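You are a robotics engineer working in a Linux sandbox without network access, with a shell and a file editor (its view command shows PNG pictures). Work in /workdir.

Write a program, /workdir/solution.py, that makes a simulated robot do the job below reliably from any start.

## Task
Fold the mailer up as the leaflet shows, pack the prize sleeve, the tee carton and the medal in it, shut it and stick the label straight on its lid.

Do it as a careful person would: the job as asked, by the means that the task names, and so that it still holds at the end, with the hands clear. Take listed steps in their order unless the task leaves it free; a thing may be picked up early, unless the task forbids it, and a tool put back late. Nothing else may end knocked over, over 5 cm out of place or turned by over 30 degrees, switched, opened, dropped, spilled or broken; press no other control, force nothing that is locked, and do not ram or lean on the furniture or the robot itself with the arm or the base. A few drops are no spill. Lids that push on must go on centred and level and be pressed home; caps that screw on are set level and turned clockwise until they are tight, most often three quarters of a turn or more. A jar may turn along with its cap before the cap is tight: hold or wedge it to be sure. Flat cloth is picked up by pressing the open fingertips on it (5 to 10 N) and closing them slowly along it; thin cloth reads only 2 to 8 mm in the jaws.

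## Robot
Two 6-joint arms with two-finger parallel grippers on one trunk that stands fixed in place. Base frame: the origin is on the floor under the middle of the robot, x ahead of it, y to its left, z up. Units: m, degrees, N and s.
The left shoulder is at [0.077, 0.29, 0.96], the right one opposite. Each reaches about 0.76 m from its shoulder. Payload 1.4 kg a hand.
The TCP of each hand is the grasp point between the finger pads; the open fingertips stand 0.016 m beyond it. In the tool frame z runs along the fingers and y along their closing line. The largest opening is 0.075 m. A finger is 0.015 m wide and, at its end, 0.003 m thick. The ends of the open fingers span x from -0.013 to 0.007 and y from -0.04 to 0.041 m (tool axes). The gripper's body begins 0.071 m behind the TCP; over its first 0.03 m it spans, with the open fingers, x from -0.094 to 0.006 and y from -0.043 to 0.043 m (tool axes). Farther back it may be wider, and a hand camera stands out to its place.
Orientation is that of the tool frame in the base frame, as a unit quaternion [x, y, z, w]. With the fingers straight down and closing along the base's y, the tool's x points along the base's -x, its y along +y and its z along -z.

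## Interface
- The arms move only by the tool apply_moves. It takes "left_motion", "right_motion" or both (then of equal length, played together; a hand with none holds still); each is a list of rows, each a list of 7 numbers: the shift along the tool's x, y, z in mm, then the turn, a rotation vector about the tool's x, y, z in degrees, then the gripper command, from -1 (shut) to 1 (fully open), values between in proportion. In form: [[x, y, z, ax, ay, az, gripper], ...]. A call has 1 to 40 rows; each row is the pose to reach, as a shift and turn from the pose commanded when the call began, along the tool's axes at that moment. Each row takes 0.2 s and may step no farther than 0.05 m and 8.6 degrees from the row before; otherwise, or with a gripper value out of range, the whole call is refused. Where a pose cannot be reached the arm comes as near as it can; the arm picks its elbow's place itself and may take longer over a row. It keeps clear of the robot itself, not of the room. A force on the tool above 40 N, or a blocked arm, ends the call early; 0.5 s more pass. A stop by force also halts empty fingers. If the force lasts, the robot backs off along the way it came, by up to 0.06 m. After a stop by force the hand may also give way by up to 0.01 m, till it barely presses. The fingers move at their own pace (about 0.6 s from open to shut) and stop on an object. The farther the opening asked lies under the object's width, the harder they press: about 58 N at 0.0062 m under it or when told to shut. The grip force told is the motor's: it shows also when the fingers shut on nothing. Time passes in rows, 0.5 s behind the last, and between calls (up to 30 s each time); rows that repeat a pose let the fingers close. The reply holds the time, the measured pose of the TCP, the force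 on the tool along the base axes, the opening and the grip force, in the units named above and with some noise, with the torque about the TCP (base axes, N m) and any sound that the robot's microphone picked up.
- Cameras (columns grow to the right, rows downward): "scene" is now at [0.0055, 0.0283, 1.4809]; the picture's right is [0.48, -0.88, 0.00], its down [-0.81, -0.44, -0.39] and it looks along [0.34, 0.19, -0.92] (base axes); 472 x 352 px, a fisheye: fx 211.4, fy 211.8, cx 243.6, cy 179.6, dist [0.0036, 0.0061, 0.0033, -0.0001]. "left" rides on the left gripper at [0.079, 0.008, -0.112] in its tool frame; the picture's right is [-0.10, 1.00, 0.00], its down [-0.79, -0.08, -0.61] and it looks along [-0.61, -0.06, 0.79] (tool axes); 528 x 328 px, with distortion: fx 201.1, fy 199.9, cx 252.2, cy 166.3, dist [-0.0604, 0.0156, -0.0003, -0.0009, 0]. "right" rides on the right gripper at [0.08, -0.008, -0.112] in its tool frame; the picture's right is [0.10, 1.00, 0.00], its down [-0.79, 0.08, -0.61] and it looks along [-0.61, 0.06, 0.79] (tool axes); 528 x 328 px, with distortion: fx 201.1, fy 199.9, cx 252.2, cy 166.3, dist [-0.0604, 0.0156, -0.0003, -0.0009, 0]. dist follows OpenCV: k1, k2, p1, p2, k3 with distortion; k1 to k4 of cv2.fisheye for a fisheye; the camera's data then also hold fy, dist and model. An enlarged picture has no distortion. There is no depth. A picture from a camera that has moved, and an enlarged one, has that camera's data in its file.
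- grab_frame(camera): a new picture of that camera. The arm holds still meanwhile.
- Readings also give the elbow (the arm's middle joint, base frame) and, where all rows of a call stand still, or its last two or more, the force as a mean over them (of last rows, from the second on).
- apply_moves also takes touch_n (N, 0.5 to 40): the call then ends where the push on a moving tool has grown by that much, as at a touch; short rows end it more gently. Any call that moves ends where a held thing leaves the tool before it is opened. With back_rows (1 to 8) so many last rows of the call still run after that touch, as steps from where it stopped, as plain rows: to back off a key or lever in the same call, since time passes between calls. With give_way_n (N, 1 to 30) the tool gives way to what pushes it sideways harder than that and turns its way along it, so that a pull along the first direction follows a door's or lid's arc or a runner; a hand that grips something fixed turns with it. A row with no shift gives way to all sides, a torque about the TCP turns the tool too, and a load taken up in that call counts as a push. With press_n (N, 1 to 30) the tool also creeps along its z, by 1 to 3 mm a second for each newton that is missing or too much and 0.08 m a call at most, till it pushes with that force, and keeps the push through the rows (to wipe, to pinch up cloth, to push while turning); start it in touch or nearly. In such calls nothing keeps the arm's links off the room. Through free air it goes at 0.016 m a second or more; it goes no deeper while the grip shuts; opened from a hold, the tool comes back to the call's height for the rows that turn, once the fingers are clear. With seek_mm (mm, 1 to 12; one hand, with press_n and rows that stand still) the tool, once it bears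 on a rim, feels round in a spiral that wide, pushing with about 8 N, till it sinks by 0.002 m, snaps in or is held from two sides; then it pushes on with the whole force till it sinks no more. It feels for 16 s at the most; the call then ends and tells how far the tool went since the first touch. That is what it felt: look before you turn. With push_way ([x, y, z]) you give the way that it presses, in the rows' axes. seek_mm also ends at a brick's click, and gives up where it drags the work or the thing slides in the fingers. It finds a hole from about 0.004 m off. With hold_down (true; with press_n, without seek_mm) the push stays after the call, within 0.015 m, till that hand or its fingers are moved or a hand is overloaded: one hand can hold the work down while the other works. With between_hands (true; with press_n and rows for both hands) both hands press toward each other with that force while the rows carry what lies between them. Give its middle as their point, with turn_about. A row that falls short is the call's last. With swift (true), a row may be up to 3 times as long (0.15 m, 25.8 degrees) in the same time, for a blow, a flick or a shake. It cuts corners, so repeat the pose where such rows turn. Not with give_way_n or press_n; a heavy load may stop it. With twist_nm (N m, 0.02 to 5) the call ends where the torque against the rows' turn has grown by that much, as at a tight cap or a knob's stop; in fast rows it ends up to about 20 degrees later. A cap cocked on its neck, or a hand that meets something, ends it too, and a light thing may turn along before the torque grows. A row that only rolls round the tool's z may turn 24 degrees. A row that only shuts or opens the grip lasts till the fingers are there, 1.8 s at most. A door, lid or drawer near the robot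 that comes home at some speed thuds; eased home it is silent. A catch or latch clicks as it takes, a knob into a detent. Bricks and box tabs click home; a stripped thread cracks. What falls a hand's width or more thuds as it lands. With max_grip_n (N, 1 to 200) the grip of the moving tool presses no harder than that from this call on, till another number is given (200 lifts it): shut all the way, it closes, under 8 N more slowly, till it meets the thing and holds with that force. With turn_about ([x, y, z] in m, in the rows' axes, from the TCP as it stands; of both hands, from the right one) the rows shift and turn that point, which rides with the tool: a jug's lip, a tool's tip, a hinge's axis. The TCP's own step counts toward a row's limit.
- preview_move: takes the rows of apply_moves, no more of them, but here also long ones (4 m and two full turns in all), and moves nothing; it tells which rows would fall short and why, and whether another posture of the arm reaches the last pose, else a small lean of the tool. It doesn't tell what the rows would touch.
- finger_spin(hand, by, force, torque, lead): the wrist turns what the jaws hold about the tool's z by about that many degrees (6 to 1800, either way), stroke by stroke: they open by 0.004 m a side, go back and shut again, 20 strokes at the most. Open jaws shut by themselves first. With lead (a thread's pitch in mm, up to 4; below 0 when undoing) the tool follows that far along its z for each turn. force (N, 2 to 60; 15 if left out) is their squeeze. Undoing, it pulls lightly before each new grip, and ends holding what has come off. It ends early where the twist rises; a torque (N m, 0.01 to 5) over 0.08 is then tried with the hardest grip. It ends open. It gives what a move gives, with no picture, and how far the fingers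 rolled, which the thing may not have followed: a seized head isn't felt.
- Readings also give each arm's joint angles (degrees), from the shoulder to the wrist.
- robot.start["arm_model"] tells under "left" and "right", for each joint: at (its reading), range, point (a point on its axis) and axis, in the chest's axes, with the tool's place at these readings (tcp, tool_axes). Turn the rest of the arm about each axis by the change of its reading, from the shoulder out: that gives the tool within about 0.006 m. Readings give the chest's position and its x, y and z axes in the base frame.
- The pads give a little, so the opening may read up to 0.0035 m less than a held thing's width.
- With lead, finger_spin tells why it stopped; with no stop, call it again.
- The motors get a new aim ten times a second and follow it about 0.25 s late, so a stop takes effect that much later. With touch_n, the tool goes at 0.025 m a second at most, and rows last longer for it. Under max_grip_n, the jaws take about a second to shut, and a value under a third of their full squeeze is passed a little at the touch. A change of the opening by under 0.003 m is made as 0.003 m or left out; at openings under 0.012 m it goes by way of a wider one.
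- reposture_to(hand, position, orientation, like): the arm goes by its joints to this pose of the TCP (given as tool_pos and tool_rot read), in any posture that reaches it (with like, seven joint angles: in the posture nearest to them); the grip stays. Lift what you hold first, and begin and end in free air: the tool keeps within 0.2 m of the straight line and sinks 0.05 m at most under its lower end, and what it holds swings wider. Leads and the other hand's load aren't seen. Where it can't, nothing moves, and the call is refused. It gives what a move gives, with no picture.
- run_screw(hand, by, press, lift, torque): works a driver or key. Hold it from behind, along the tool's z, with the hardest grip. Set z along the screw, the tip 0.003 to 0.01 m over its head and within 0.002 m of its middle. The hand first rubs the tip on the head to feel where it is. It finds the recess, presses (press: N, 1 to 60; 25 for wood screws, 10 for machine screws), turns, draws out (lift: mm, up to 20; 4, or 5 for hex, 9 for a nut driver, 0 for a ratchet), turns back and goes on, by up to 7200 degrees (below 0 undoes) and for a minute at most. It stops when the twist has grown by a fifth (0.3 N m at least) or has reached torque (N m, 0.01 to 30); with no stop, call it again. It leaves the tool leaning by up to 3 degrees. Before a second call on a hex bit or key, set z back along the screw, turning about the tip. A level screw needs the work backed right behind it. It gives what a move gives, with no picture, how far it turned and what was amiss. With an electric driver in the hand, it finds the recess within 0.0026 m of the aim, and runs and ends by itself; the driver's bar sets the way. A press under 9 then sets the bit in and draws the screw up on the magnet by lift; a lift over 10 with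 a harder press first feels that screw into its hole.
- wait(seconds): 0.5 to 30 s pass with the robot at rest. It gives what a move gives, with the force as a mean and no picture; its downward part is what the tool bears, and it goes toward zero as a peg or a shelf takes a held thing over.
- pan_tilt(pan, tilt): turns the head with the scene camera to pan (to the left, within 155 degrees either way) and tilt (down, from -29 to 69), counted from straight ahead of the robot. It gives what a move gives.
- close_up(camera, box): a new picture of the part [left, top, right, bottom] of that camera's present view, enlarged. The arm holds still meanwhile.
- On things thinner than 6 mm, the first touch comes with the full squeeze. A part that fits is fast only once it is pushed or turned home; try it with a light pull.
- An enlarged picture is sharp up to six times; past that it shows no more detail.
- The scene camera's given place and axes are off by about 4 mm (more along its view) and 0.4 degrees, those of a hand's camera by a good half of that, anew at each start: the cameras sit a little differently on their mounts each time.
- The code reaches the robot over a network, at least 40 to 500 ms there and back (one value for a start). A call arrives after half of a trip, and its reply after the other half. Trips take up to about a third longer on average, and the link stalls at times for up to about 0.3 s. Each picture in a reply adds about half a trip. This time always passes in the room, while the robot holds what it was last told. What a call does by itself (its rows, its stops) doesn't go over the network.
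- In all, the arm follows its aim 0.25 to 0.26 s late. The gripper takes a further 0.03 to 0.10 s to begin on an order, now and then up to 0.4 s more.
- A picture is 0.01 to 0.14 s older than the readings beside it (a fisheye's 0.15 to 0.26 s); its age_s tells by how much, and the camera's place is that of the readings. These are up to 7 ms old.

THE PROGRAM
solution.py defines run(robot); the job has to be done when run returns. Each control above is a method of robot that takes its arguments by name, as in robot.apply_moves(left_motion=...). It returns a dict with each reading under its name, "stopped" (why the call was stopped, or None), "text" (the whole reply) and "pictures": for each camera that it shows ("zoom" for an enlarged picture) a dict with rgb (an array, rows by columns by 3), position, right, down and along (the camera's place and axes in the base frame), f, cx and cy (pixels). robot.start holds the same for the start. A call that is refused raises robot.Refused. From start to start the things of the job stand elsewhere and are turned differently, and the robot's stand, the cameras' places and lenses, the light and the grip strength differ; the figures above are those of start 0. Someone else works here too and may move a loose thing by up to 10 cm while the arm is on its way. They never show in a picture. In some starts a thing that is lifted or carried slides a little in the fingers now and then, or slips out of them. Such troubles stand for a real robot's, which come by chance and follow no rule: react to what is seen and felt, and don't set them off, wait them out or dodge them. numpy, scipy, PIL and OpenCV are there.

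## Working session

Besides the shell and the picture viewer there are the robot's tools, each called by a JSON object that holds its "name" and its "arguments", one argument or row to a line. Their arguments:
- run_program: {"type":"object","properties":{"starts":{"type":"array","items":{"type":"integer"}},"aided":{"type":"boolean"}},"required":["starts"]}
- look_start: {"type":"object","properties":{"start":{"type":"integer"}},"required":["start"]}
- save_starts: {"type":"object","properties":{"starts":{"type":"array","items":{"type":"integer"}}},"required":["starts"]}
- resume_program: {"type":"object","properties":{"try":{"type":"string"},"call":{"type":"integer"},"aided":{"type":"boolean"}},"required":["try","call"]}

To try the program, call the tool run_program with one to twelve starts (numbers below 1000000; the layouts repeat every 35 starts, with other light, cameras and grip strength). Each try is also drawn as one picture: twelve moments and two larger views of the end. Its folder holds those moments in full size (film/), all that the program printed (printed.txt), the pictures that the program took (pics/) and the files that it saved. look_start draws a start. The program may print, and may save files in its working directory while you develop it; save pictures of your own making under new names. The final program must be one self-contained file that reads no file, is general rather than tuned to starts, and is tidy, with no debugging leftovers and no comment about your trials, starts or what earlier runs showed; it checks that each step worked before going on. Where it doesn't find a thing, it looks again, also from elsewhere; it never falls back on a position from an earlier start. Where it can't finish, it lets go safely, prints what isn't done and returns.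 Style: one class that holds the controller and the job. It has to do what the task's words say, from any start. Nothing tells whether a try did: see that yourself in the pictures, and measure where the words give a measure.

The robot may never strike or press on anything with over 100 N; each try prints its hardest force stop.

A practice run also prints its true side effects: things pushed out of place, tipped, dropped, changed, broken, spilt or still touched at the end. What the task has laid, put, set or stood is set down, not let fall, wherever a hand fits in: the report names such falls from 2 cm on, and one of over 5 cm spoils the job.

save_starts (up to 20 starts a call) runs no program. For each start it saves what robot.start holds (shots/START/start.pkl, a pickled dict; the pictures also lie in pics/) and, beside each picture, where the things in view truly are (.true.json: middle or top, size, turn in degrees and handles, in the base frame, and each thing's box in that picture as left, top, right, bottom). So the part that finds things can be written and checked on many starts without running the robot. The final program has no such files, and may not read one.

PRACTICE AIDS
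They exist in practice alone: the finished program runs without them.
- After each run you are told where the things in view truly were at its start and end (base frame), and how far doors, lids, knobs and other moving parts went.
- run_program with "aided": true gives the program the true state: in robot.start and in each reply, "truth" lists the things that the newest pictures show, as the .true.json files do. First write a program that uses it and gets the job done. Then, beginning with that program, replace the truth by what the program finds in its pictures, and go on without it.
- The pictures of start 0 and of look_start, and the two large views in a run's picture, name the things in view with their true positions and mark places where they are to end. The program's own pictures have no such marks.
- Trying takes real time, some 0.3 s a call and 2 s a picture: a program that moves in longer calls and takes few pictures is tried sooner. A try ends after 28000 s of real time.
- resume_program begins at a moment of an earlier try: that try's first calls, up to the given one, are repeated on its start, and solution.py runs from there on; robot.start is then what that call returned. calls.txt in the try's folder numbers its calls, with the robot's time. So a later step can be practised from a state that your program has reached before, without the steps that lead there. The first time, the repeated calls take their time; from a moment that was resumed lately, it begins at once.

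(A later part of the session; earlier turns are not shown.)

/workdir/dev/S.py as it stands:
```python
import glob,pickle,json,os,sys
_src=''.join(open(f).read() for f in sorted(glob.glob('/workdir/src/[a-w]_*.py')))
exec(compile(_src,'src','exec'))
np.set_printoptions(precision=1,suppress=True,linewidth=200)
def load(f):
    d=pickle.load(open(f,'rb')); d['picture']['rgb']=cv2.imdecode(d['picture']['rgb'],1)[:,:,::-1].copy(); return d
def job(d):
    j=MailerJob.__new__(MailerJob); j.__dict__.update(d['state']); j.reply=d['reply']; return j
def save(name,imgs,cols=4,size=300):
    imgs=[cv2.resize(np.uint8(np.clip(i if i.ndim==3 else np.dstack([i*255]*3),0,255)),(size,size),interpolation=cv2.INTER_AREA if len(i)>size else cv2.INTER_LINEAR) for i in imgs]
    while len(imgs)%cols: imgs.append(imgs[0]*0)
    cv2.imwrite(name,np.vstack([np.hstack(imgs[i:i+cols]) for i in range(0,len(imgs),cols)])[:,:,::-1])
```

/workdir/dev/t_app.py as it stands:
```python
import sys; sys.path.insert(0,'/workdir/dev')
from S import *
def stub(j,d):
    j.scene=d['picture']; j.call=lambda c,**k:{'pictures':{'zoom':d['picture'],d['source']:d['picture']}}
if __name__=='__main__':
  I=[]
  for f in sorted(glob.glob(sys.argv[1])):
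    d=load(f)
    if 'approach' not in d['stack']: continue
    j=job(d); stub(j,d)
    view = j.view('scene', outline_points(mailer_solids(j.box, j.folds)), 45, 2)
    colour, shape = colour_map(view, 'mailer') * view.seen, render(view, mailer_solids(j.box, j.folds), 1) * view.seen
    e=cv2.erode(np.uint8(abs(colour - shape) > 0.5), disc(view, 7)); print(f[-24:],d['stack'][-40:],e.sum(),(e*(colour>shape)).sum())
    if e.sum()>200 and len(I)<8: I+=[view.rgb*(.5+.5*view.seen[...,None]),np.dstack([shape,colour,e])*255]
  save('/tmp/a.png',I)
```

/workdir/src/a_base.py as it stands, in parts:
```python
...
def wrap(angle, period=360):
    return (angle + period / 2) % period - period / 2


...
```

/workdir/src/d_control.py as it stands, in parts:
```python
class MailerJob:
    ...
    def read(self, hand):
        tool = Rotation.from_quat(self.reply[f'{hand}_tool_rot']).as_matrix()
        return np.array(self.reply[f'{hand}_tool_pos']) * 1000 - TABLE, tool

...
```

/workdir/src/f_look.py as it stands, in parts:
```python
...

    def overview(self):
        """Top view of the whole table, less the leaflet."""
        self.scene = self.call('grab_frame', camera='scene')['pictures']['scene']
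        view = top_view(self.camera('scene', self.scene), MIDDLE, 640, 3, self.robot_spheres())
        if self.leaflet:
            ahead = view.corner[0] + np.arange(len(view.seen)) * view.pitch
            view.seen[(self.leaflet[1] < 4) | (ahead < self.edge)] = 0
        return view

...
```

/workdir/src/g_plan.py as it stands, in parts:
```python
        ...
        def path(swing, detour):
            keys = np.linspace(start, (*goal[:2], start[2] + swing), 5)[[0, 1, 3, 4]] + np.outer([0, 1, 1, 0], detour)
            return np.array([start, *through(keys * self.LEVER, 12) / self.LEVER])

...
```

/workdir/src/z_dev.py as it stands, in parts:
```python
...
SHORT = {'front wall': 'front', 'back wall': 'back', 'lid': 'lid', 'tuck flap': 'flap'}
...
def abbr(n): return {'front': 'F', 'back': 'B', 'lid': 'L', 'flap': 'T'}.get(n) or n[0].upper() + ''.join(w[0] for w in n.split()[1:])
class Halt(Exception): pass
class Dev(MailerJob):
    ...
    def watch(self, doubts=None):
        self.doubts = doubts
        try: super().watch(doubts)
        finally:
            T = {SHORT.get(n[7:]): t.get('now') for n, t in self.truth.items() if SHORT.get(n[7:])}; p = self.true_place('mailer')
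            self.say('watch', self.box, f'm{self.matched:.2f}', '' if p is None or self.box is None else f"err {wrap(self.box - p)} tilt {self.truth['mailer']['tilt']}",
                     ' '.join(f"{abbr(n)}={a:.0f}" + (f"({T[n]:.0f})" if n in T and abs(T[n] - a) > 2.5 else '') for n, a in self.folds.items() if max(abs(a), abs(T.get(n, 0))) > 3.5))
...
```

```bash
cd /workdir && cat > dev/keep <<'EOF'
#!/usr/bin/env python3
# keep RUNGLOB: copies watch/measure/approach pictures (with truth) to data/pics
import sys,glob,pickle,shutil,os
os.makedirs('/workdir/data/pics',exist_ok=True); n=0
for f in sorted(glob.glob(f'/workdir/runs/{sys.argv[1]}/p_*.pkl')):
    d=pickle.load(open(f,'rb')); k=d['stack'].split('>')[-2:]
    if k[-1]=='view' and k[0]!='calibrate' and 'calibrate' not in d['stack']:
        r,c=f.split('/')[-2:]; shutil.copy(f,f"/workdir/data/pics/{k[0]}_{r.replace('start','')}_{c[2:]}"); n+=1
print(n)
EOF
chmod +x dev/keep; dev/keep '07[03]*'; du -sh data/pics; cat > dev/t_watch.py <<'EOF'
import sys,time; sys.path.insert(0,'/workdir/dev')
from t_app import *
src=open('/workdir/src/z_dev.py').read(); exec(src[src.index('SHORT ='):src.index('class Halt')])
def one(f):
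    d=load(f); j=job(d); stub(j,d)
    if j.box is None or 'mailer' not in d['truth']: return
    def no(): raise RuntimeError('overview')
    j.overview=no; j.leaflet=None; t=time.process_time(); T={SHORT.get(n[7:]):t.get('now') for n,t in d['truth'].items() if SHORT.get(n[7:])}; m=d['truth']['mailer']; f0=dict(j.folds)
    try: j.watch(j.doubts)
    except RuntimeError as e: return f'{f[16:-4]} FAIL {j.matched:.2f}'
    bad=' '.join(f"{abbr(n)}={a:.0f}({T[n]:.0f},was {f0[n]:.0f})" for n,a in j.folds.items() if n in T and abs(T[n]-a)>float(os.environ.get('TOL',5)))
    e=wrap(j.box-(m['centre'][0]*1000,m['centre'][1]*1000,m['yaw']))
    if bad or abs(e[2])>1.3 or os.environ.get('ALL'): return f"{f[16:-4]} m{j.matched:.2f} {e} {bad} {time.process_time()-t:.1f}s"
if __name__=='__main__':
    from multiprocessing import Pool
    cv2.setNumThreads(1); F=[f for a in sys.argv[1:] for f in sorted(glob.glob(f'data/pics/watch_{a}.pkl'))]; print(len(F))
    for r in Pool(2).imap(one,F):
        if r: print(r,flush=True)
EOF
export OMP_NUM_THREADS=1; time python3 dev/t_watch.py '073*' '070_12*' '070_7*'
```

```text
291
78M	data/pics
58
073_12_0121 m0.65 [-4.3  3.6 -0.5] Lfe=5(-11,was -0) 0.5s
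073_12_0143 m0.67 [-5.1  3.6  0. ] Lfe=5(-13,was 5) 0.4s
073_7_0147 m0.92 [-1.3  0.4 -0.4] Rbe=7(0,was 6) 0.3s
073_7_0158 m0.92 [-1.4 -0.  -0.5] Rbe=8(0,was 7) 0.3s
073_7_0217 m0.76 [-0.3 -1.2  0.1] Lw=-1(64,was -1) 0.7s
073_7_0226 m0.85 [ 0.4 -0.3 -0.9] Lw=-2(64,was -1) 0.2s
073_7_0238 m0.86 [-0.4 -0.8 -0.1] Lw=-2(64,was -2) 0.5s
073_7_0251 m0.85 [-0.  -0.8 -0.2] Lw=-3(64,was -2) 0.7s
073_7_0264 m0.85 [-0.8 -1.  -0.3] Lw=-3(64,was -3) 0.5s
070_12_0115 m0.90 [-4.   3.3  0.1] F=51(10,was 9) 0.4s
070_12_0122 m0.89 [-4.   3.1  0.2] F=47(10,was 51) 0.3s
070_12_0129 m0.90 [-4.   2.9  0.2] F=39(10,was 47) 0.3s
070_12_0136 m0.89 [-3.9  2.8  0.3] F=43(10,was 39) 0.4s
real	0m9.978s
user	0m18.488s
sys	0m0.465s
```

```bash
cd /workdir; ls; ls src dev; wc -l src/*; cat src/a_base.py
```

```text
data
dev
ov0.png
ov12.png
ov24.png
pics
runs
shots
solution.py
src
start0
survey.py
t.png
t2.png
dev:
S.py
bodyfit.py
cal12.py
cam.py
dry.py
dry2.py
dry3.py
e1.py
e10.py
e11.py
e12.py
e13.py
e14.py
e15.py
e16.py
e17.py
e18.py
e19.py
e2.py
e20.py
e21.py
e22.py
e23.py
e24.py
e25.py
e26.py
e27.py
e28.py
e29.py
e3.py
e30.py
e31.py
e32.py
e33.py
e34.py
e35.py
e36.py
e37.py
e38.py
e39.py
e4.py
e40.py
e41.py
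e42.py
e43.py
e43d.py
e44.py
e45.py
e46.py
e5.py
e6.py
e7.py
e8.py
e9.py
ed.py
fitarm.py
fitarm2.py
fitarm3.py
fitarm4.py
keep
kfit.py
kin.py
kin2.py
ks.py
lagfit.py
lay.py
lay2.py
lg
lib0.py
lib1.py
lib2.py
mk
mk2
mkcal.py
model.py
mont.py
o1.py
olddef
pairs.py
pnp.py
pnp12.pkl
pnp14.pkl
pnp18.pkl
q1.py
q2.py
selffit.py
selffit2.py
selffit3.py
selffit4.py
selffit5.py
show.py
t_app.py
t_find.py
t_find35.py
t_kin.py
t_plan.py
t_watch.py

src:
a_base.py
b_vision.py
c_poses.py
d_control.py
e_calib.py
f_look.py
g_plan.py
h_hands.py
i_steps.py
x2.py
z_dev.py
  268 src/a_base.py
  171 src/b_vision.py
  195 src/c_poses.py
  204 src/d_control.py
   55 src/e_calib.py
   83 src/f_look.py
   79 src/g_plan.py
  169 src/h_hands.py
  284 src/i_steps.py
   22 src/x2.py
   83 src/z_dev.py
 1613 total
"""Fold up the mailer, pack the three prizes, shut the lid and stick the label on it.

Lengths are in mm and angles in degrees; world axes are the base's, with z counted from the table top.
A place is (x, y, yaw) on the table. Hand poses are given in the frame of a place as the right hand needs
them, and are mirrored in x for the left hand.
"""
import re
from collections import namedtuple
from contextlib import suppress
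from functools import partial
from itertools import product

import cv2
import numpy as np
from scipy.ndimage import binary_fill_holes, distance_transform_edt, map_coordinates
from scipy.spatial import cKDTree
from scipy.spatial.transform import Rotation

HANDS = ('left', 'right')
SIDE = {'left': -1, 'right': 1}
OTHER = {'left': 'right', 'right': 'left'}
X, Y, Z = np.eye(3)
TABLE = 740 * Z
MIDDLE = 480 * X  # of the arms' working range


# ---------------------------------------------------------------- geometry

def sin(angle):
    return np.sin(np.radians(angle))


def cos(angle):
    return np.cos(np.radians(angle))


def atan(y, x):
    return np.degrees(np.arctan2(y, x))


def norm(vectors):
    return np.linalg.norm(vectors, axis=-1)


def wrap(angle, period=360):
    return (angle + period / 2) % period - period / 2


def turn(axis, angle):
    """Rotation matrix about a unit axis; an array of angles gives a stack of them."""
    skew = np.array([[0, -axis[2], axis[1]], [axis[2], 0, -axis[0]], [-axis[1], axis[0], 0]])
    angle = np.asarray(angle)[..., None, None]
    return np.eye(3) + sin(angle) * skew + (1 - cos(angle)) * (skew @ skew)


def matrix_of(vector):
    return Rotation.from_rotvec(np.radians(vector)).as_matrix()


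def vector_of(matrix):
    return np.degrees(Rotation.from_matrix(matrix).as_rotvec())


def to_world(place, points):
    place = np.asarray(place, float)
    return (turn(Z, place[..., 2]) @ np.asarray(points)[..., None])[..., 0] + place * (1, 1, 0)


def to_local(place, points):
    return (np.asarray(points) - (place[0], place[1], 0)) @ turn(Z, place[2])


def through(keys, step):
    """Values that lead from the first key through the others, no more than a step apart."""
    keys = np.array(keys, float)
    return [value for a, b in zip(keys, keys[1:]) for value in np.linspace(a, b, int(np.max(abs(b - a)) / step) + 2)[1:]]


# ---------------------------------------------------------------- the arms

JOINT_RANGE = np.array([[-148, -88, 20, -88, 2, -118], [173, 118, 162, 88, 178, 118]])
STIFFNESS = np.radians([80, 80, 80, 10, 10, 10]) * 1000  # N mm a degree
LINK_WEIGHTS = 9.81 * np.array([1.2, 0.9, 0.45, 0.4, 0.7])
WRIST, CAMERA_MOUNT = np.array([(-44, 0, -166.3), (80, 0, -112)])  # in tool axes
STAND = (156, 100)  # x and z of the upper front edge of the robot's stand
ARM_ERRORS = 15  # the entries of the error model that concern the fingers; the rest concern the camera
ERROR_MEAN = np.r_[[0] * 6, 0.08, 0.12, 0.6, 1.1, [0] * 11]
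ERROR_SPREAD = np.r_[[2] * 6, 0.06, 0.08, 0.6, 0.8, 7, 7, 4, 0.4, 0.8, [3] * 3, [0.3] * 3]


def forward(hand, q):
    """TCP, tool axes, and a point on and the direction of each joint's axis."""
    s = SIDE[hand]
    pivots = np.array([(60, 220), (80, 220), (80, 484), (325, 544), (399, 544), (399, 544), (565.3, 500)])
    pivots = np.insert(pivots, 1, -300 * s, axis=1)
    axes, tool = np.array([Z * s, Y, Y, Y, -Z * s, X * s]), turn(Y, 90)
    for i, angle in enumerate(q - np.array([0, 0, 90, 0, 90, 0])):
        rot = turn(axes[i], angle)
        pivots[i:], axes[i:], tool = (pivots[i:] - pivots[i]) @ rot.T + pivots[i], axes[i:] @ rot.T, rot @ tool
    return pivots[6], tool, pivots[:6], axes


def inverse(hand, tcp, tool):
    """Joint angles for a tool pose, or a stack of them; a pose too far off gives an elbow out of range."""
    s, upper, fore = SIDE[hand], 264, np.hypot(245, 60)
    wrist = tcp + tool @ WRIST - (60, -300 * s, 220)
    azimuth = atan(wrist[..., 1], wrist[..., 0])
    local = turn(Z, -azimuth) @ tool
    yaw = np.degrees(np.arcsin(np.clip(local[..., 1, 2], -1, 1)))
    pitch = atan(-local[..., 2, 2], local[..., 0, 2])
    out, up = norm(wrist[..., :2]) - 20 - 74 * cos(pitch), wrist[..., 2] + 74 * sin(pitch)
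    stretch = (out ** 2 + up ** 2 - upper ** 2 - fore ** 2) / (2 * upper * fore)
    bend = np.degrees(np.arccos(np.clip(stretch, -1, 1))) - 100 * np.maximum(stretch - 1, 0)
    shoulder = atan(out, up) - atan(fore * sin(bend), upper + fore * cos(bend))
    elbow = bend + atan(60, 245)
    rest = turn(Z, -yaw) @ turn(Y, -pitch) @ local
    return np.stack([s * azimuth, shoulder, elbow, wrap(pitch - shoulder - elbow + 90), 90 - s * yaw,
                     s * atan(rest[..., 2, 1], rest[..., 1, 1])], -1)


def reach_margin(hand, tcp, tool):
    """Degrees left to the nearest joint limit, or the like for the room between the hand and the robot's stand."""
    q = inverse(hand, tcp, tool)
    margin = np.minimum(q - JOINT_RANGE[0], JOINT_RANGE[1] - q).min(-1)
    for centre, radius in ((WRIST, 52), (WRIST + 90 * Z, 63), (CAMERA_MOUNT, 30), (0 * Z, 30)):
        beyond = (tcp + tool @ centre)[..., ::2] - STAND
        margin = np.minimum(margin, (norm(np.maximum(beyond, 0)) - radius) / 3)
    return margin


def error_basis(hand, q):
    """True less read tool pose (shift, turn) for a unit of each joint offset, sag, base and camera error."""
    tcp, tool, pivots, axes = forward(hand, q)

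    def twist(axis, point):
        return np.r_[np.radians(np.cross(axis, tcp - point)), axis]

    centres = np.vstack([(pivots[1:4] + pivots[2:5]) / 2, pivots[4] + np.outer([10, 70], tool[:, 2])])
    joints = [twist(axis, pivot) for axis, pivot in zip(axes, pivots)]
    sag = [joints[i] * (LINK_WEIGHTS[i - 1:] @ np.cross(Z, centres[i - 1:] - pivots[i]) @ axes[i]) / 1000
           for i in range(1, 5)]
    base = [*np.eye(6)[:3], twist(X, pivots[1]), twist(Y, pivots[1])]
    camera = [np.r_[axis, 0, 0, 0] for axis in tool.T] + [twist(axis, tcp + tool @ CAMERA_MOUNT) for axis in tool.T]
    return np.array(joints + sag + base + camera).T


def hand_spheres(width):
    """Centres (tool axes) and radii of balls that make up a hand."""
    fingers = [(x, s * (width / 2 + r / 2), 16 - back, r) for s in (-1, 1)
               for back, r in ((5, 7), (20, 9), (40, 13), (64, 18)) for x in (7 - r / 2, r / 2 - 13 - 0.7 * back)]
    body = [(x, y, -90, 26) for x in (-74, -44, -14) for y in (-22, 22)] + [(-44, 0, z, 40) for z in (-130, -166, -200)]
    balls = np.array(fingers + body + [(18, 0, -126, 15), (44, 0, -126, 15), (84, 0, -118, 30)])
    return balls[:, :3], balls[:, 3]


# ---------------------------------------------------------------- the things

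CARD = 2.7
EAR = [(80, 52), (88, 54.5), (124, 55.5), (124, 88), (99.5, 102.5), (80, 104)]
FLAP = [(66.5, 200.6), (66.5, 228), (64.5, 238), (59.5, 245), (52, 250), (43, 251.5)]
FRONT = [(0, -96), (7, -98.5), (10.5, -106), (80, -106), (80, -104), (80, -52), (80, -49)]
BACK = [(80, 49), (80, 52), (80, 104), (80, 106.3), (72, 106.3)]
LID = [(72, 106.3), (72, 108), (72, 194), (72, 200.6), (66.5, 200.6)]


def both_halves(half):
    return half + [(-x, y) for x, y in half[::-1] if x]


# name: parent, a point on the crease, outline in the flat blank; those from 'outer' on are there twice
PANELS = {
    'floor': (None, None, both_halves([(83.3, -49), (83.3, 49)])),
    'front': ('floor', -49 * Y, both_halves(FRONT)),
    'back': ('floor', 49 * Y, both_halves(BACK)),
    'lid': ('back', 106.3 * Y, both_halves(LID)),
    'flap': ('lid', 200.6 * Y, both_halves(FLAP)),
    'outer': ('floor', 83.3 * X, [(83.3, -50.3), (140.3, -50.3), (140.3, 50.3), (83.3, 50.3)]),
    'top': ('outer', 140.3 * X, [(140.3, -46.3), (147.2, -46.3), (147.2, 46.3), (140.3, 46.3)]),
    'inner': ('top', 147.2 * X, [(147.2, -46.3), (201, -43.3), (201, 43.3), (147.2, 46.3)]),
    'front ear': ('front', 80 * X, [(x, -y) for x, y in EAR[::-1]]),
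    'back ear': ('back', 80 * X, EAR),
    'wing': ('lid', 72 * X, [(72, 108), (90, 115), (103, 126), (119, 148), (119, 177), (72, 194)]),
}
MIDDLE_PANELS = list(PANELS)[:5]
SIZES = {'sleeve': (43, 88, 43), 'tee carton': (40, 76, 18), 'medal': (50, 50, 18), 'block': (84, 104, 64),
         'open box': (245, 125, 205), 'shut box': (170, 102, 60)}
PRIZES = ('sleeve', 'tee carton', 'medal')
LABEL = np.array(both_halves([(28.0, -36), (28, 36)]))
BLOCK_BEHIND_LABEL = 15 * Y  # the block's size includes the label's free end


def crease(panel, hand):
    """Name of a panel's fold angle on that hand's side."""
    return panel if panel in MIDDLE_PANELS else f'{hand} {panel}'


def panel_frame(panel, folds):
    """Rotation and shift that take a panel from the flat blank to where these fold angles put it."""
    parent, hinge, _ = PANELS[panel]
    if parent is None:
        return np.eye(3), CARD / 2 * Z
    rot, shift = panel_frame(parent, folds)
    own = turn(np.array([hinge[1], -hinge[0], 0]) / norm(hinge), folds.get(panel, 0))
    return rot @ own, shift + rot @ (hinge - own @ hinge)


def chain(panel):
    """The panels that lead from the floor to this one."""
    return chain(PANELS[panel][0]) + [panel] if PANELS[panel][0] else []


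def folded(panel, angles):
    """A panel's frame for the last fold angles of its chain; those before them lie flat."""
    return panel_frame(panel, dict(zip(chain(panel)[::-1], np.atleast_1d(angles)[::-1])))


def panel_faces(panel):
    """The two printed faces of a flat panel and the faces of its cut edges, all wound anticlockwise."""
    outline = np.insert(np.array(PANELS[panel][2], float), 2, 0, axis=1)
    hinges = [hinge for name, (parent, hinge, _) in PANELS.items() if parent and panel in (name, parent)]
    up = CARD / 2 * Z
    faces = [(outline + up, 1), (outline[::-1] - up, 1)]
    for a, b in zip(outline, np.roll(outline, -1, 0)):
        if not any(np.allclose(abs(np.array([a, b]) @ hinge), hinge @ hinge) for hinge in hinges):
            faces.append((np.array([a - up, b - up, b + up, a + up]), 0))
    return faces


FACES = {panel: panel_faces(panel) for panel in PANELS}


def mailer_solids(place, folds):
    """Each panel's faces (corners, whether printed) in the world."""
    solids = []
    for hand in HANDS:
        own = {panel: folds.get(crease(panel, hand), 0) for panel in PANELS}
        axes = turn(Z, place[2]) * (SIDE[hand], 1, 1)
        for panel in PANELS:
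            if hand == 'right' or panel not in MIDDLE_PANELS:
                rot, shift = panel_frame(panel, own)
                rot, shift = (axes @ rot).T, axes @ shift + (place[0], place[1], 0)
                solids.append([(face[::SIDE[hand]] @ rot + shift, printed) for face, printed in FACES[panel]])
    return solids


def cuboid_solids(place, size, base=0):
    low = to_world(place, [(x * size[0] / 2, y * size[1] / 2, base) for x, y in both_halves([(1, -1), (1, 1)])])
    high = low + size[2] * Z
    return [[(high, 1)] + [(np.array([low[i - 1], low[i], high[i], high[i - 1]]), 1) for i in range(4)]]


def thing_solids(name, place, base=0):
    if name == 'label':
        return [[(to_world(place, np.insert(LABEL, 2, base or SIZES['block'][2], axis=1)), 1)]]
    return cuboid_solids(place, SIZES[name], base)


def outline_points(solids, pitch=12):
    """Points along the rim of each solid's first face, and along a rim half that size."""
    rims = [np.array(through([*solid[0][0], solid[0][0][0]], pitch)) for solid in solids]
    return np.vstack(rims + [(rim[::2] + rim.mean(0)) / 2 for rim in rims])


def cuboid_distance(place, size, points):
    beyond = abs(to_local(place, points)) - (size[0] / 2, size[1] / 2, size[2])
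    return norm(np.maximum(beyond, 0)) + np.minimum(beyond.max(-1), 0)
```

```bash
cd /workdir; cat src/b_vision.py src/c_poses.py
```

```text
# ---------------------------------------------------------------- seeing

View = namedtuple('View', 'rgb seen eye corner pitch focal')  # a picture laid out on the table top


def project(camera, points):
    offset = (np.asarray(points) + TABLE) / 1000 - camera['position']
    x, y, z = (offset @ camera[axis] for axis in ('right', 'down', 'along'))
    k = camera.get('dist', np.zeros(5))
    if camera.get('model') == 'fisheye':
        radius = np.hypot(x, y) + 1e-9
        angle = np.arctan2(radius, z)
        scale = angle * np.polyval([*k[::-1], 1], angle ** 2) / radius
        x, y = x * scale, y * scale
    else:
        x, y = x / np.maximum(z, 1e-3), y / np.maximum(z, 1e-3)
        r2 = np.minimum(x * x + y * y, 4)
        scale = 1 + k[0] * r2 + k[1] * r2 ** 2 + np.clip(2 * (k[2] * y + k[3] * x), -0.1, 0.1)
        x, y = x * scale + k[3] * r2, y * scale + k[2] * r2
    return np.stack([camera['cx'] + camera['f'] * x, camera['cy'] + camera.get('fy', camera['f']) * y], -1)


def top_view(camera, centre, radius, pitch, spheres):
    """Resample a picture on the table top; what the robot's spheres hide counts as not seen."""
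    count, eye = int(radius / pitch / 16 + 1) * 32, camera['position'] * 1000 - TABLE
    corner = np.asarray(centre[:2]) - count * pitch / 2
    steps = (np.arange(count) + 0.5) * pitch
    grid = np.stack([*np.meshgrid(corner[0] + steps, corner[1] + steps), np.zeros((count, count))], -1)
    pixels = np.clip(project(camera, grid), -10, 5000).astype(np.float32)
    rgb = cv2.remap(camera['rgb'].astype(np.float32), pixels[..., 0], pixels[..., 1], cv2.INTER_LINEAR)
    inside = ((pixels > 1) & (pixels < np.array(camera['rgb'].shape[1::-1]) - 2)).all(-1)
    rays, (centres, radii) = grid[2::4, 2::4] - eye, spheres
    tangent = norm(centres - eye) ** 2 - radii ** 2
    hidden = (rays / norm(rays)[..., None] @ (centres - eye)[tangent > 0].T > np.sqrt(tangent[tangent > 0])).any(-1)
    return View(rgb, np.float32(inside & ~hidden.repeat(4, 0).repeat(4, 1)), eye, corner, pitch, camera['f'])


def shadow(eye, points):
    """Where the rays from the eye through the points meet the table."""
    points = np.asarray(points, float)
    return eye[:2] + (points[..., :2] - eye[:2]) * eye[2] / np.maximum(eye[2] - points[..., 2:], 10)


def shrink(image, factor):
    return cv2.resize(image, None, fx=1 / factor, fy=1 / factor, interpolation=cv2.INTER_AREA)


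def disc(view, radius):
    return cv2.getStructuringElement(cv2.MORPH_ELLIPSE, (round(radius / view.pitch) * 2 + 1,) * 2)


def colour_map(view, thing):
    """How much each pixel looks like the thing, from 0 to 1."""
    red, green, blue = np.moveaxis(cv2.GaussianBlur(view.rgb, (0, 0), 0.6), -1, 0) + 4

    def above(a, b, ratio, softness):
        return np.clip(np.log(a / b / ratio) / softness + 0.5, 0, 1)

    brown = (view.seen > 0) & (red > 1.15 * green) & (green > blue)
    table = [np.median(channel[brown]) if brown.any() else 100 for channel in (red, green, blue)]
    red, green, blue = red / table[0], green / table[1], blue / table[2]
    if thing == 'mailer':
        return above(green, red, 1.38, 0.45) * above(green, blue, 0.7, 0.1)
    if thing == 'table':
        return above(red, blue, 0.8, 0.1) * above(blue, red, 0.7, 0.1) * above(green, blue, 0.8, 0.1)
    if thing == 'sleeve':
        colour = above(blue, green, 1.6, 0.4) * above(red, green, 0.85, 0.1)
    elif thing == 'tee carton':
        colour = above(red, green, 1.3, 0.25) * above(red, blue, 1.3, 0.2)
    elif thing == 'medal':
        gold = above(green, blue, 1.45, 0.3) * above(green, red, 0.8, 0.1) * above(red, green, 0.85, 0.1)
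        case = above(blue, red, 1.65, 0.4) * above(blue, green, 1.25, 0.1) * above(green, red, 1.1, 0.1)
        colour = np.maximum(gold, case * cv2.dilate(gold, disc(view, 25)))
    else:
        bright = min(2.05 if thing == 'label' else 1.6, 220 / table[2])
        colour = above(blue, 1, bright, 0.3) * above(red, 1, 1.15, 0.1) * above(green, red, 0.95, 0.1)
    return cv2.morphologyEx(colour, cv2.MORPH_CLOSE, disc(view, 6))


def render(view, solids, coarse):
    """The share of each pixel, at a coarser pitch, that the solids' printed faces cover."""
    fine = 4
    canvas = np.zeros((len(view.seen) // coarse * fine,) * 2, np.uint8)
    for solid in sorted(solids, key=lambda faces: -norm(faces[0][0].mean(0) - view.eye)):
        for face, printed in solid:
            corners = (shadow(view.eye, face) - view.corner) * fine / coarse / view.pitch - 0.5
            if cv2.contourArea(corners.astype(np.float32), oriented=True) > 0:
                cv2.fillPoly(canvas, [np.round(corners * 16).astype(np.int32)], 255 * printed, shift=4)
    return shrink(canvas, fine) / np.float32(255)


def likely_folds(view, colour, place, folds, doubts):
    """The fold angles, those in doubt within their ranges, with which the mailer covers its colour best."""
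    def best(trials, coarse):
        vote = shrink((2 * colour - 1) * view.seen, coarse)
        return max(trials, key=lambda trial: np.sum(vote * render(view, mailer_solids(place, trial), coarse)))

    def angles(name, step):
        return [{name: angle} for angle in np.linspace(*doubts[name], int(np.ptp(doubts[name]) / step) + 2)]

    if len(doubts) > 1:
        grid = product(*(angles(name, 24) for name in doubts))
        folds = best([folds] + [dict(folds, **{name: part[name] for name, part in zip(doubts, parts)}) for parts in grid], 4)
    for name in doubts:
        folds = best([dict(folds, **angle) for angle in angles(name, 4)], 2)
    return folds


def search(view, colour, solids_at, near, yaws, coarse):
    """The place, among these yaws and all shifts in view, at which a shape covers its colour best."""
    vote = shrink((colour - 0.25) * view.seen, coarse)
    half, found = len(vote) // 2, []
    for yaw in yaws:
        score = cv2.matchTemplate(np.pad(vote, half), render(view, solids_at((*near[:2], yaw)), coarse), cv2.TM_CCORR)
        _, best, _, shift = cv2.minMaxLoc(score)
        found.append((best, *(near[:2] + (np.array(shift) - half) * coarse * view.pitch), yaw))
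    return np.array(max(found)[1:])


def sample(view, image, points):
    pixels = np.float32((points[..., :2] - view.corner) / view.pitch - 0.5)
    return map_coordinates(image, [pixels[..., 1], pixels[..., 0]], order=1)


def fit(view, colour, solids_for, guess, spread, reaches=(12, 7, 4, 2.5), start=None):
    """Refine a shape's parameters by the colour's edges, looked for ever nearer to the shape's own.

    Gives the parameters, their covariance, and the share of the shape's edges in view that were found.
    """
    def corners(parameters):
        return shadow(view.eye, np.vstack([face for solid in solids_for(parameters) for face, printed in solid if printed]))

    guess, prior = np.array(guess, float), np.diag(np.r_[spread, 0.7] ** -2)  # the last is the edges' common inset
    values = guess.copy() if start is None else np.array(start, float)
    ends = np.cumsum([0] + [len(face) for solid in solids_for(values) for face, printed in solid if printed])
    following = np.concatenate([np.roll(np.arange(a, b), -1) for a, b in zip(ends, ends[1:])])
    for reach in reaches:
        now, shape = corners(values), render(view, solids_for(values), 1)
        sides = now[following] - now
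        counts = np.minimum(norm(sides) // 4, 80).astype(int)
        edge = np.repeat(np.arange(len(now)), counts)
        along = np.concatenate([(np.arange(n) + 1) / (n + 1) for n in counts])[:, None]
        points, normals = now[edge] + sides[edge] * along, sides[edge, ::-1] * (1, -1) / norm(sides[edge])[:, None]
        shown = (sample(view, shape, points - normals * view.pitch) - sample(view, shape, points + normals * view.pitch) > 0.7) \
            & (sample(view, view.seen, points - 4 * normals) * sample(view, view.seen, points + 4 * normals) > 0.99)
        if shown.sum() < 12:
            return guess, np.linalg.inv(prior)[:-1, :-1], 0.0
        edge, along, points, normals = edge[shown], along[shown], points[shown], normals[shown]
        blur = 0.4 + 0.4 * (norm(points - view.eye[:2]) ** 2 / view.eye[2] + view.eye[2]) / view.focal
        offsets = (reach + 3 * blur[:, None]) * np.linspace(-1, 1, 61)

        def profile(shift):
            return sample(view, colour * view.seen, points[:, None] + (offsets + shift)[..., None] * normals[:, None])

        inside = profile(-0.5 - blur[:, None])
        drop = inside - profile(0.5 + blur[:, None])
        strength = drop * (inside > 0.65) * (1 - 0.6 * np.linspace(-1, 1, 61) ** 2)
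        best = np.arange(len(points)), strength.argmax(1)
        peak = np.maximum(drop - 0.6 * drop[best][:, None], 0) * (abs(offsets - offsets[best][:, None]) < 1 + 2 * blur[:, None])
        found, measured = strength[best] > 0.25, (peak * offsets).sum(1) / (peak.sum(1) + 1e-9)
        moves = np.array([corners(values + step) - now for step in 0.01 * np.eye(len(values))]) * 100
        slopes = np.vstack([((moves[:, edge] * (1 - along) + moves[:, following[edge]] * along) * normals).sum(-1), blur])
        change = np.zeros(len(slopes))
        for _ in range(6):
            weights = found / (1 + ((measured - change @ slopes) / (blur + reach / 5)) ** 2) / (1.5 * blur) ** 2
            covariance = np.linalg.inv(slopes * weights @ slopes.T + prior)
            change = covariance @ (slopes * weights @ measured - prior @ np.r_[values - guess, 0])
        values += change[:-1]
    return values, covariance[:-1, :-1], np.mean(found & (abs(measured - change @ slopes) < 1 + blur))


# ---------------------------------------------------------------- hand poses

TIP = (0, 0, 16)
GENTLE, FIRM = 10, 200  # N that the jaws may press with
# The tool's point `tip` lies `at` a spot and pushes there with `force`.
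Pose = namedtuple('Pose', 'at rot width tip force', defaults=(TIP, (0, 0, 0)))
# Fingers astride a panel: where they end and which way they point in the flat blank, and the face of the tool's y.
Grip = namedtuple('Grip', 'panel point heading side')
# A panel's rim is pinched up off the table at one grip, with these forces, and then taken by another at these angles.
Rim = namedtuple('Rim', 'pinch press squeeze grip angles')


def down(newtons):
    return -newtons * Z


def finger(side, width, x=0):
    """The end of one finger, in tool axes."""
    return x, side * width / 2, 16


def facing(camera, ahead=0, across=0):
    """Fingers down with the camera toward an azimuth, then their tips swung across the box and ahead."""
    return turn(X, ahead) @ turn(Y, across) @ turn(Z, camera) @ turn(X, 180)


def shifted(pose, by=(0, 0, 0), back=0, **changes):
    """The pose moved by an offset and drawn back along its fingers, without its push."""
    return pose._replace(**{'at': np.add(pose.at, by) - back * pose.rot[:, 2], 'force': down(0), **changes})


def placed(hand, pose, place):
    """TCP, tool axes, opening, pushing point (tool axes) and force in the world; place may be a stack."""
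    place, flip = np.asarray(place, float), np.array([1, SIDE[hand], 1])
    axes = turn(Z, place[..., 2]) * (SIDE[hand], 1, 1)
    tool, tip = axes @ pose.rot * flip, pose.tip * flip
    return place * (1, 1, 0) + axes @ pose.at - tool @ tip, tool, pose.width, tip, axes @ pose.force


def along(pose_at, keys, step):
    """Poses of a family whose parameters go through the keys."""
    return [pose_at(*values) for values in [keys[0], *through(keys, step)]]


def astride(grip, angles, push=0):
    rot, shift = folded(grip.panel, angles)
    ahead, across = turn(Z, grip.heading) @ X, grip.side * Z
    return Pose(rot @ (*grip.point, 0) + shift, rot @ np.transpose([np.cross(across, ahead), across, ahead]), 0, TIP, down(push))


def bending(grip, keys, push=0):
    """Poses that hold a panel while its fold angles go through the keys."""
    return [astride(grip, angles, push) for angles in through(keys, 6.5)]


def outward(rim):
    hinge = PANELS[rim.grip.panel][1]
    return hinge / norm(hinge)


def pinching(rim, tilt=0, width=75, push=0):
    """The inner finger on the panel and the outer one beyond its rim, the hand tilted about the inner one."""
    at = (*rim.pinch.point, 0) - 75 * outward(rim)
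    return Pose(at, astride(rim.pinch, 88 + tilt).rot, width, finger(rim.pinch.side, width), down(push))


def scooping(rim):
    """Poses that slip one finger along the table under a lifted rim."""
    point = np.array([*rim.grip.point, 0])
    depth = ((*rim.pinch.point, 0) - point) @ outward(rim)
    keys = [(depth + 15, 60, 45, 0), (depth + 8, 12, 35, 0), (depth + 3, 3, 35, 1), (0, 3, 35, 1)]
    return [Pose(point + out * outward(rim) + up * Z, astride(rim.grip, angle).rot, 40, finger(-rim.grip.side, 40), down(push))
            for out, up, angle, push in keys]


def lifting(rim):
    return [pinching(rim), pinching(rim, 30), *scooping(rim)]


def straddling(lean):
    """One finger inside a side wall and one outside."""
    return turn(Y, lean) @ facing(-90, 28)


def behind_side(outer, top, inner, reach, lean, width, push):
    """One finger behind the inner panel and one behind the outer, as they rise."""
    rot, shift = folded('inner', (outer, top, inner))
    at = PANELS['inner'][1] + (reach, -4, -np.interp(outer + top + inner, (120, 200), (5, 1.5)))
    return Pose(rot @ at + shift, straddling(lean), width, finger(1, width), rot @ Z * push)


def over_side(x, z, lean, inward, push):
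    """The outer finger keeps the wall upright while the inner one rolls the panel down into the box."""
    width = (87 - x) / cos(lean)
    return Pose((x, -4, z), straddling(lean), width, finger(1, width), (-inward, 0, -push))


def behind_wing(angle, push=0, width=None):
    """One finger on the wing's outer face, the other behind the upright lid."""
    width = width or 24 + 38 * sin(max(angle, 90))
    lid = 50 - 2.8 * max(cos(angle), 0) * push + np.interp(angle, (60, 120), (3, 0))  # it yields to the push
    swing = turn(Z, -angle)
    return Pose(swing @ (38, 1.4, 0) + (72, lid, 108), facing(0, 0, 45), width, finger(1, width, -13), swing @ Y * -push)


def on_flap(lid, flap, reach, ahead, width, flap_moment, lid_moment, push):
    """One finger on the flap's outer face, bending both creases by moments in N cm; the other behind the lid."""
    rot, shift = folded('flap', (90.8, lid, flap))
    lever = rot @ (0, reach, -1.4)
    at = rot @ PANELS['flap'][1] + shift + lever + 18 * X
    levers = np.cross(X, [lever, at - (0, 49, 58.7)])[:, 1:] / 10
    force = np.r_[0, np.linalg.solve(levers, (flap_moment, lid_moment))] + down(push)
    return Pose(at, facing(0, ahead, 40), width, finger(1, width, 7), force)


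def on_lid(at, ahead, width, push):
    """The hind finger on top of the lid."""
    return Pose(at, facing(0, ahead, 40), width, finger(-1, width, 7), down(push))


def on_prize(name, lean=30):
    return Pose((27 if name == 'sleeve' else 8) * Z, facing(-90, lean), 0)


def packing(name, hand):
    """Poses that take a prize from beside the box, in front of the wing, to its seat."""
    pose, (x, y, z) = on_prize(name), SEATS[name] * np.array([SIDE[hand], 1, 1])
    return [shifted(pose, by) for by in [(215, -25, 35), (150, -25, 76), (x, -25, 76), (x, y, 72), (x, y, z + 4), (x, y, z)]]


def on_label(tilt, across, y=-23, z=0):
    """The jaws on the label's free end, in the label's frame."""
    return Pose((0, y, SIZES['block'][2] + 1 + z), facing(0, tilt, across), 0)


ROBOT = (0, 0, -90)
PARKED = Pose((450, 225, 220), facing(-90), 75)
SEATS = {'sleeve': (-30, 8, CARD), 'tee carton': (26, 7, CARD), 'medal': (24, 7, CARD + 18)}
LABEL_SEAT = np.array([20, 0, 60])

FRONT_RIM = Rim(Grip('front', (35, -111), 105, -1), 20, 15, Grip('front', (-32, -81), 112, -1), 35)
EAR_RIM = Rim(Grip('back ear', (129, 72), 170, 1), 15, 9, Grip('back ear', (104, 74), 188, 1), 40)
SIDE_RIM = Rim(Grip('inner', (206, -22), 160, 1), 18, 13, Grip('inner', (180, -15), 165, 1), (0, 8, 27))
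BACK_EAR = Grip('back ear', (110, 78.5), 218, 1)
FRONT_EAR = Grip('front ear', (109, -82), 83, 1)
FLAP_END = Grip('flap', (25, 228.6), 225, 1)

BACK_WALL_KEYS = [(50, 65), (85, 25), (105, 0), (146, 0)]
SIDE_KEYS = [SIDE_RIM.angles, (30, 15, 25), (60, 12, 20), (80, 10, 15), (38, 6, 16)]
HOLD_FRONT = astride(Grip('front', (44, -85), 120, -1), 88)
HOLD_BACK = Grip('back ear', (108, 81), 226, 1)
HOLD_SIDE = Pose((80, -27, 42), facing(-90, 30), 0)
HOLD_FLAT = [[Pose((x, 0, 0), facing(*way), 0)] for x in (135, 120) for way in [(0, 0, 30), (-45, 20, 25), (-90, 30, 15), (-90, 10, 10)]]
HOLD_LABEL = Pose((0, 22, 57), facing(0, 0, 40), 0, (7, 0, 16), down(7))

RAISE_SIDE = along(behind_side, [(20, 1, 15, 33, 45, 36, 0), (32, 1, 15, 33, 45, 42, 0), (60, 3, 16, 26, 35, 46, 1.3),
                                 (88, 8, 20, 18, 30, 38, 2.2), (90, 30, 25, 15, 32, 31, 3.5)], 8)
ROLL_SIDE = along(over_side, [(67, 72, 34, 2, 3), (66, 60, 30, 2, 7), (65, 46, 20, 1.5, 8), (58, 30, 8, 1, 6), (53, 10, -1, 1, 3)], 3.5)
PULL_SIDE = [Pose((86, -4, 9), straddling(-1), width, finger(-1, width), down(1)) for width in (28, 22, 16, 10)]
LATCH_SIDE = [Pose((75.5, -4, 9), straddling(-lean), 0, finger(1, (9 + 38 * sin(lean)) / cos(lean)), (1, 0, -8))
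              for lean in range(4, 19, 2)]
PUSH_WING = [behind_wing(angle, np.interp(angle, (-20, 10, 100, 130), (0, 2.5, 2.5, 2))) for angle in through([-42, 130], 8)]
SQUEEZE_WING = [behind_wing(132, 1, 36)] + [behind_wing(angle, 0, CARD + 38 * sin(angle)) for angle in through([132, 167], 8)]
LEAVE_WING = [behind_wing(140, 0, 36), behind_wing(120), behind_wing(90), behind_wing(60), shifted(behind_wing(60), (60, 0, 30))]
TUCK_FLAP = along(on_flap, [(0, 50, 33, 15, 56, 0, 0, 0), (14, 62, 33, 8, 52, 6, 11, 0), (17, 88, 32, 0, 48, 11, 15, 0),
                            (17, 97, 32, 0, 35, 12, 15, 0), (21, 125, 32, 0, 25, 10, 20, 0),
                            (33, 135, 33, 10, 23, 6, 25, 0), (52, 135, 34, 26, 25, 0, 0, 4.5),
                            (72, 128, 36, 42, 32, 0, 0, 5.5)], 4)


def stations():
    """For each part of the work: the mailer's folds, and each hand's key poses with their alternatives."""
    def held(grip, *keys):
        return [astride(grip, angles) for angles in keys]

    walls = {'front': 88, 'back': 85}
    tray = dict(walls, **{f'{hand} {panel}': 90 for hand in HANDS for panel in chain('inner')})
    ears = held(BACK_EAR, (83, 2), (76, 60), (76, 138)) + held(FRONT_EAR, (86, 2), (86, 60), (86, 145))
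    side = lifting(SIDE_RIM) + held(SIDE_RIM.grip, *SIDE_KEYS) + RAISE_SIDE[::3] + LATCH_SIDE[::7]
    flap = held(FLAP_END, (88, 0, 0), (88, -7, 85)) + [shifted(astride(FLAP_END, (88, 0, 55)), back=75)]
    return {
        'front': ({}, [('left', [lifting(FRONT_RIM) + held(FRONT_RIM.grip, 35, 70, 110, 150)]), ('right', HOLD_FLAT)]),
        'ear': ({'front': 88}, [('left', [lifting(EAR_RIM) + held(EAR_RIM.grip, 40, 110) + held(BACK_EAR, (0, 65), (35, 65))]),
                                ('right', HOLD_FLAT)]),
        'back': ({'front': 88, 'back': 40}, [('left', [held(BACK_EAR, *BACK_WALL_KEYS, (83, 0))])]),
        **{f'{hand} ears': (walls, [(hand, [ears]), (OTHER[hand], HOLD_FLAT)]) for hand in HANDS},
        **{f'{hand} side': (walls, [(hand, [side]), (OTHER[hand], [[HOLD_FRONT, astride(HOLD_BACK, (85, 82))]])]) for hand in HANDS},
        'packing': (tray, [(hand, [packing('sleeve', hand) + [HOLD_SIDE] + PUSH_WING[::7]]) for hand in HANDS]
                    + [('right', [flap + TUCK_FLAP[::12] + TUCK_FLAP[-1:]])]),
    }


STATIONS = stations()
```

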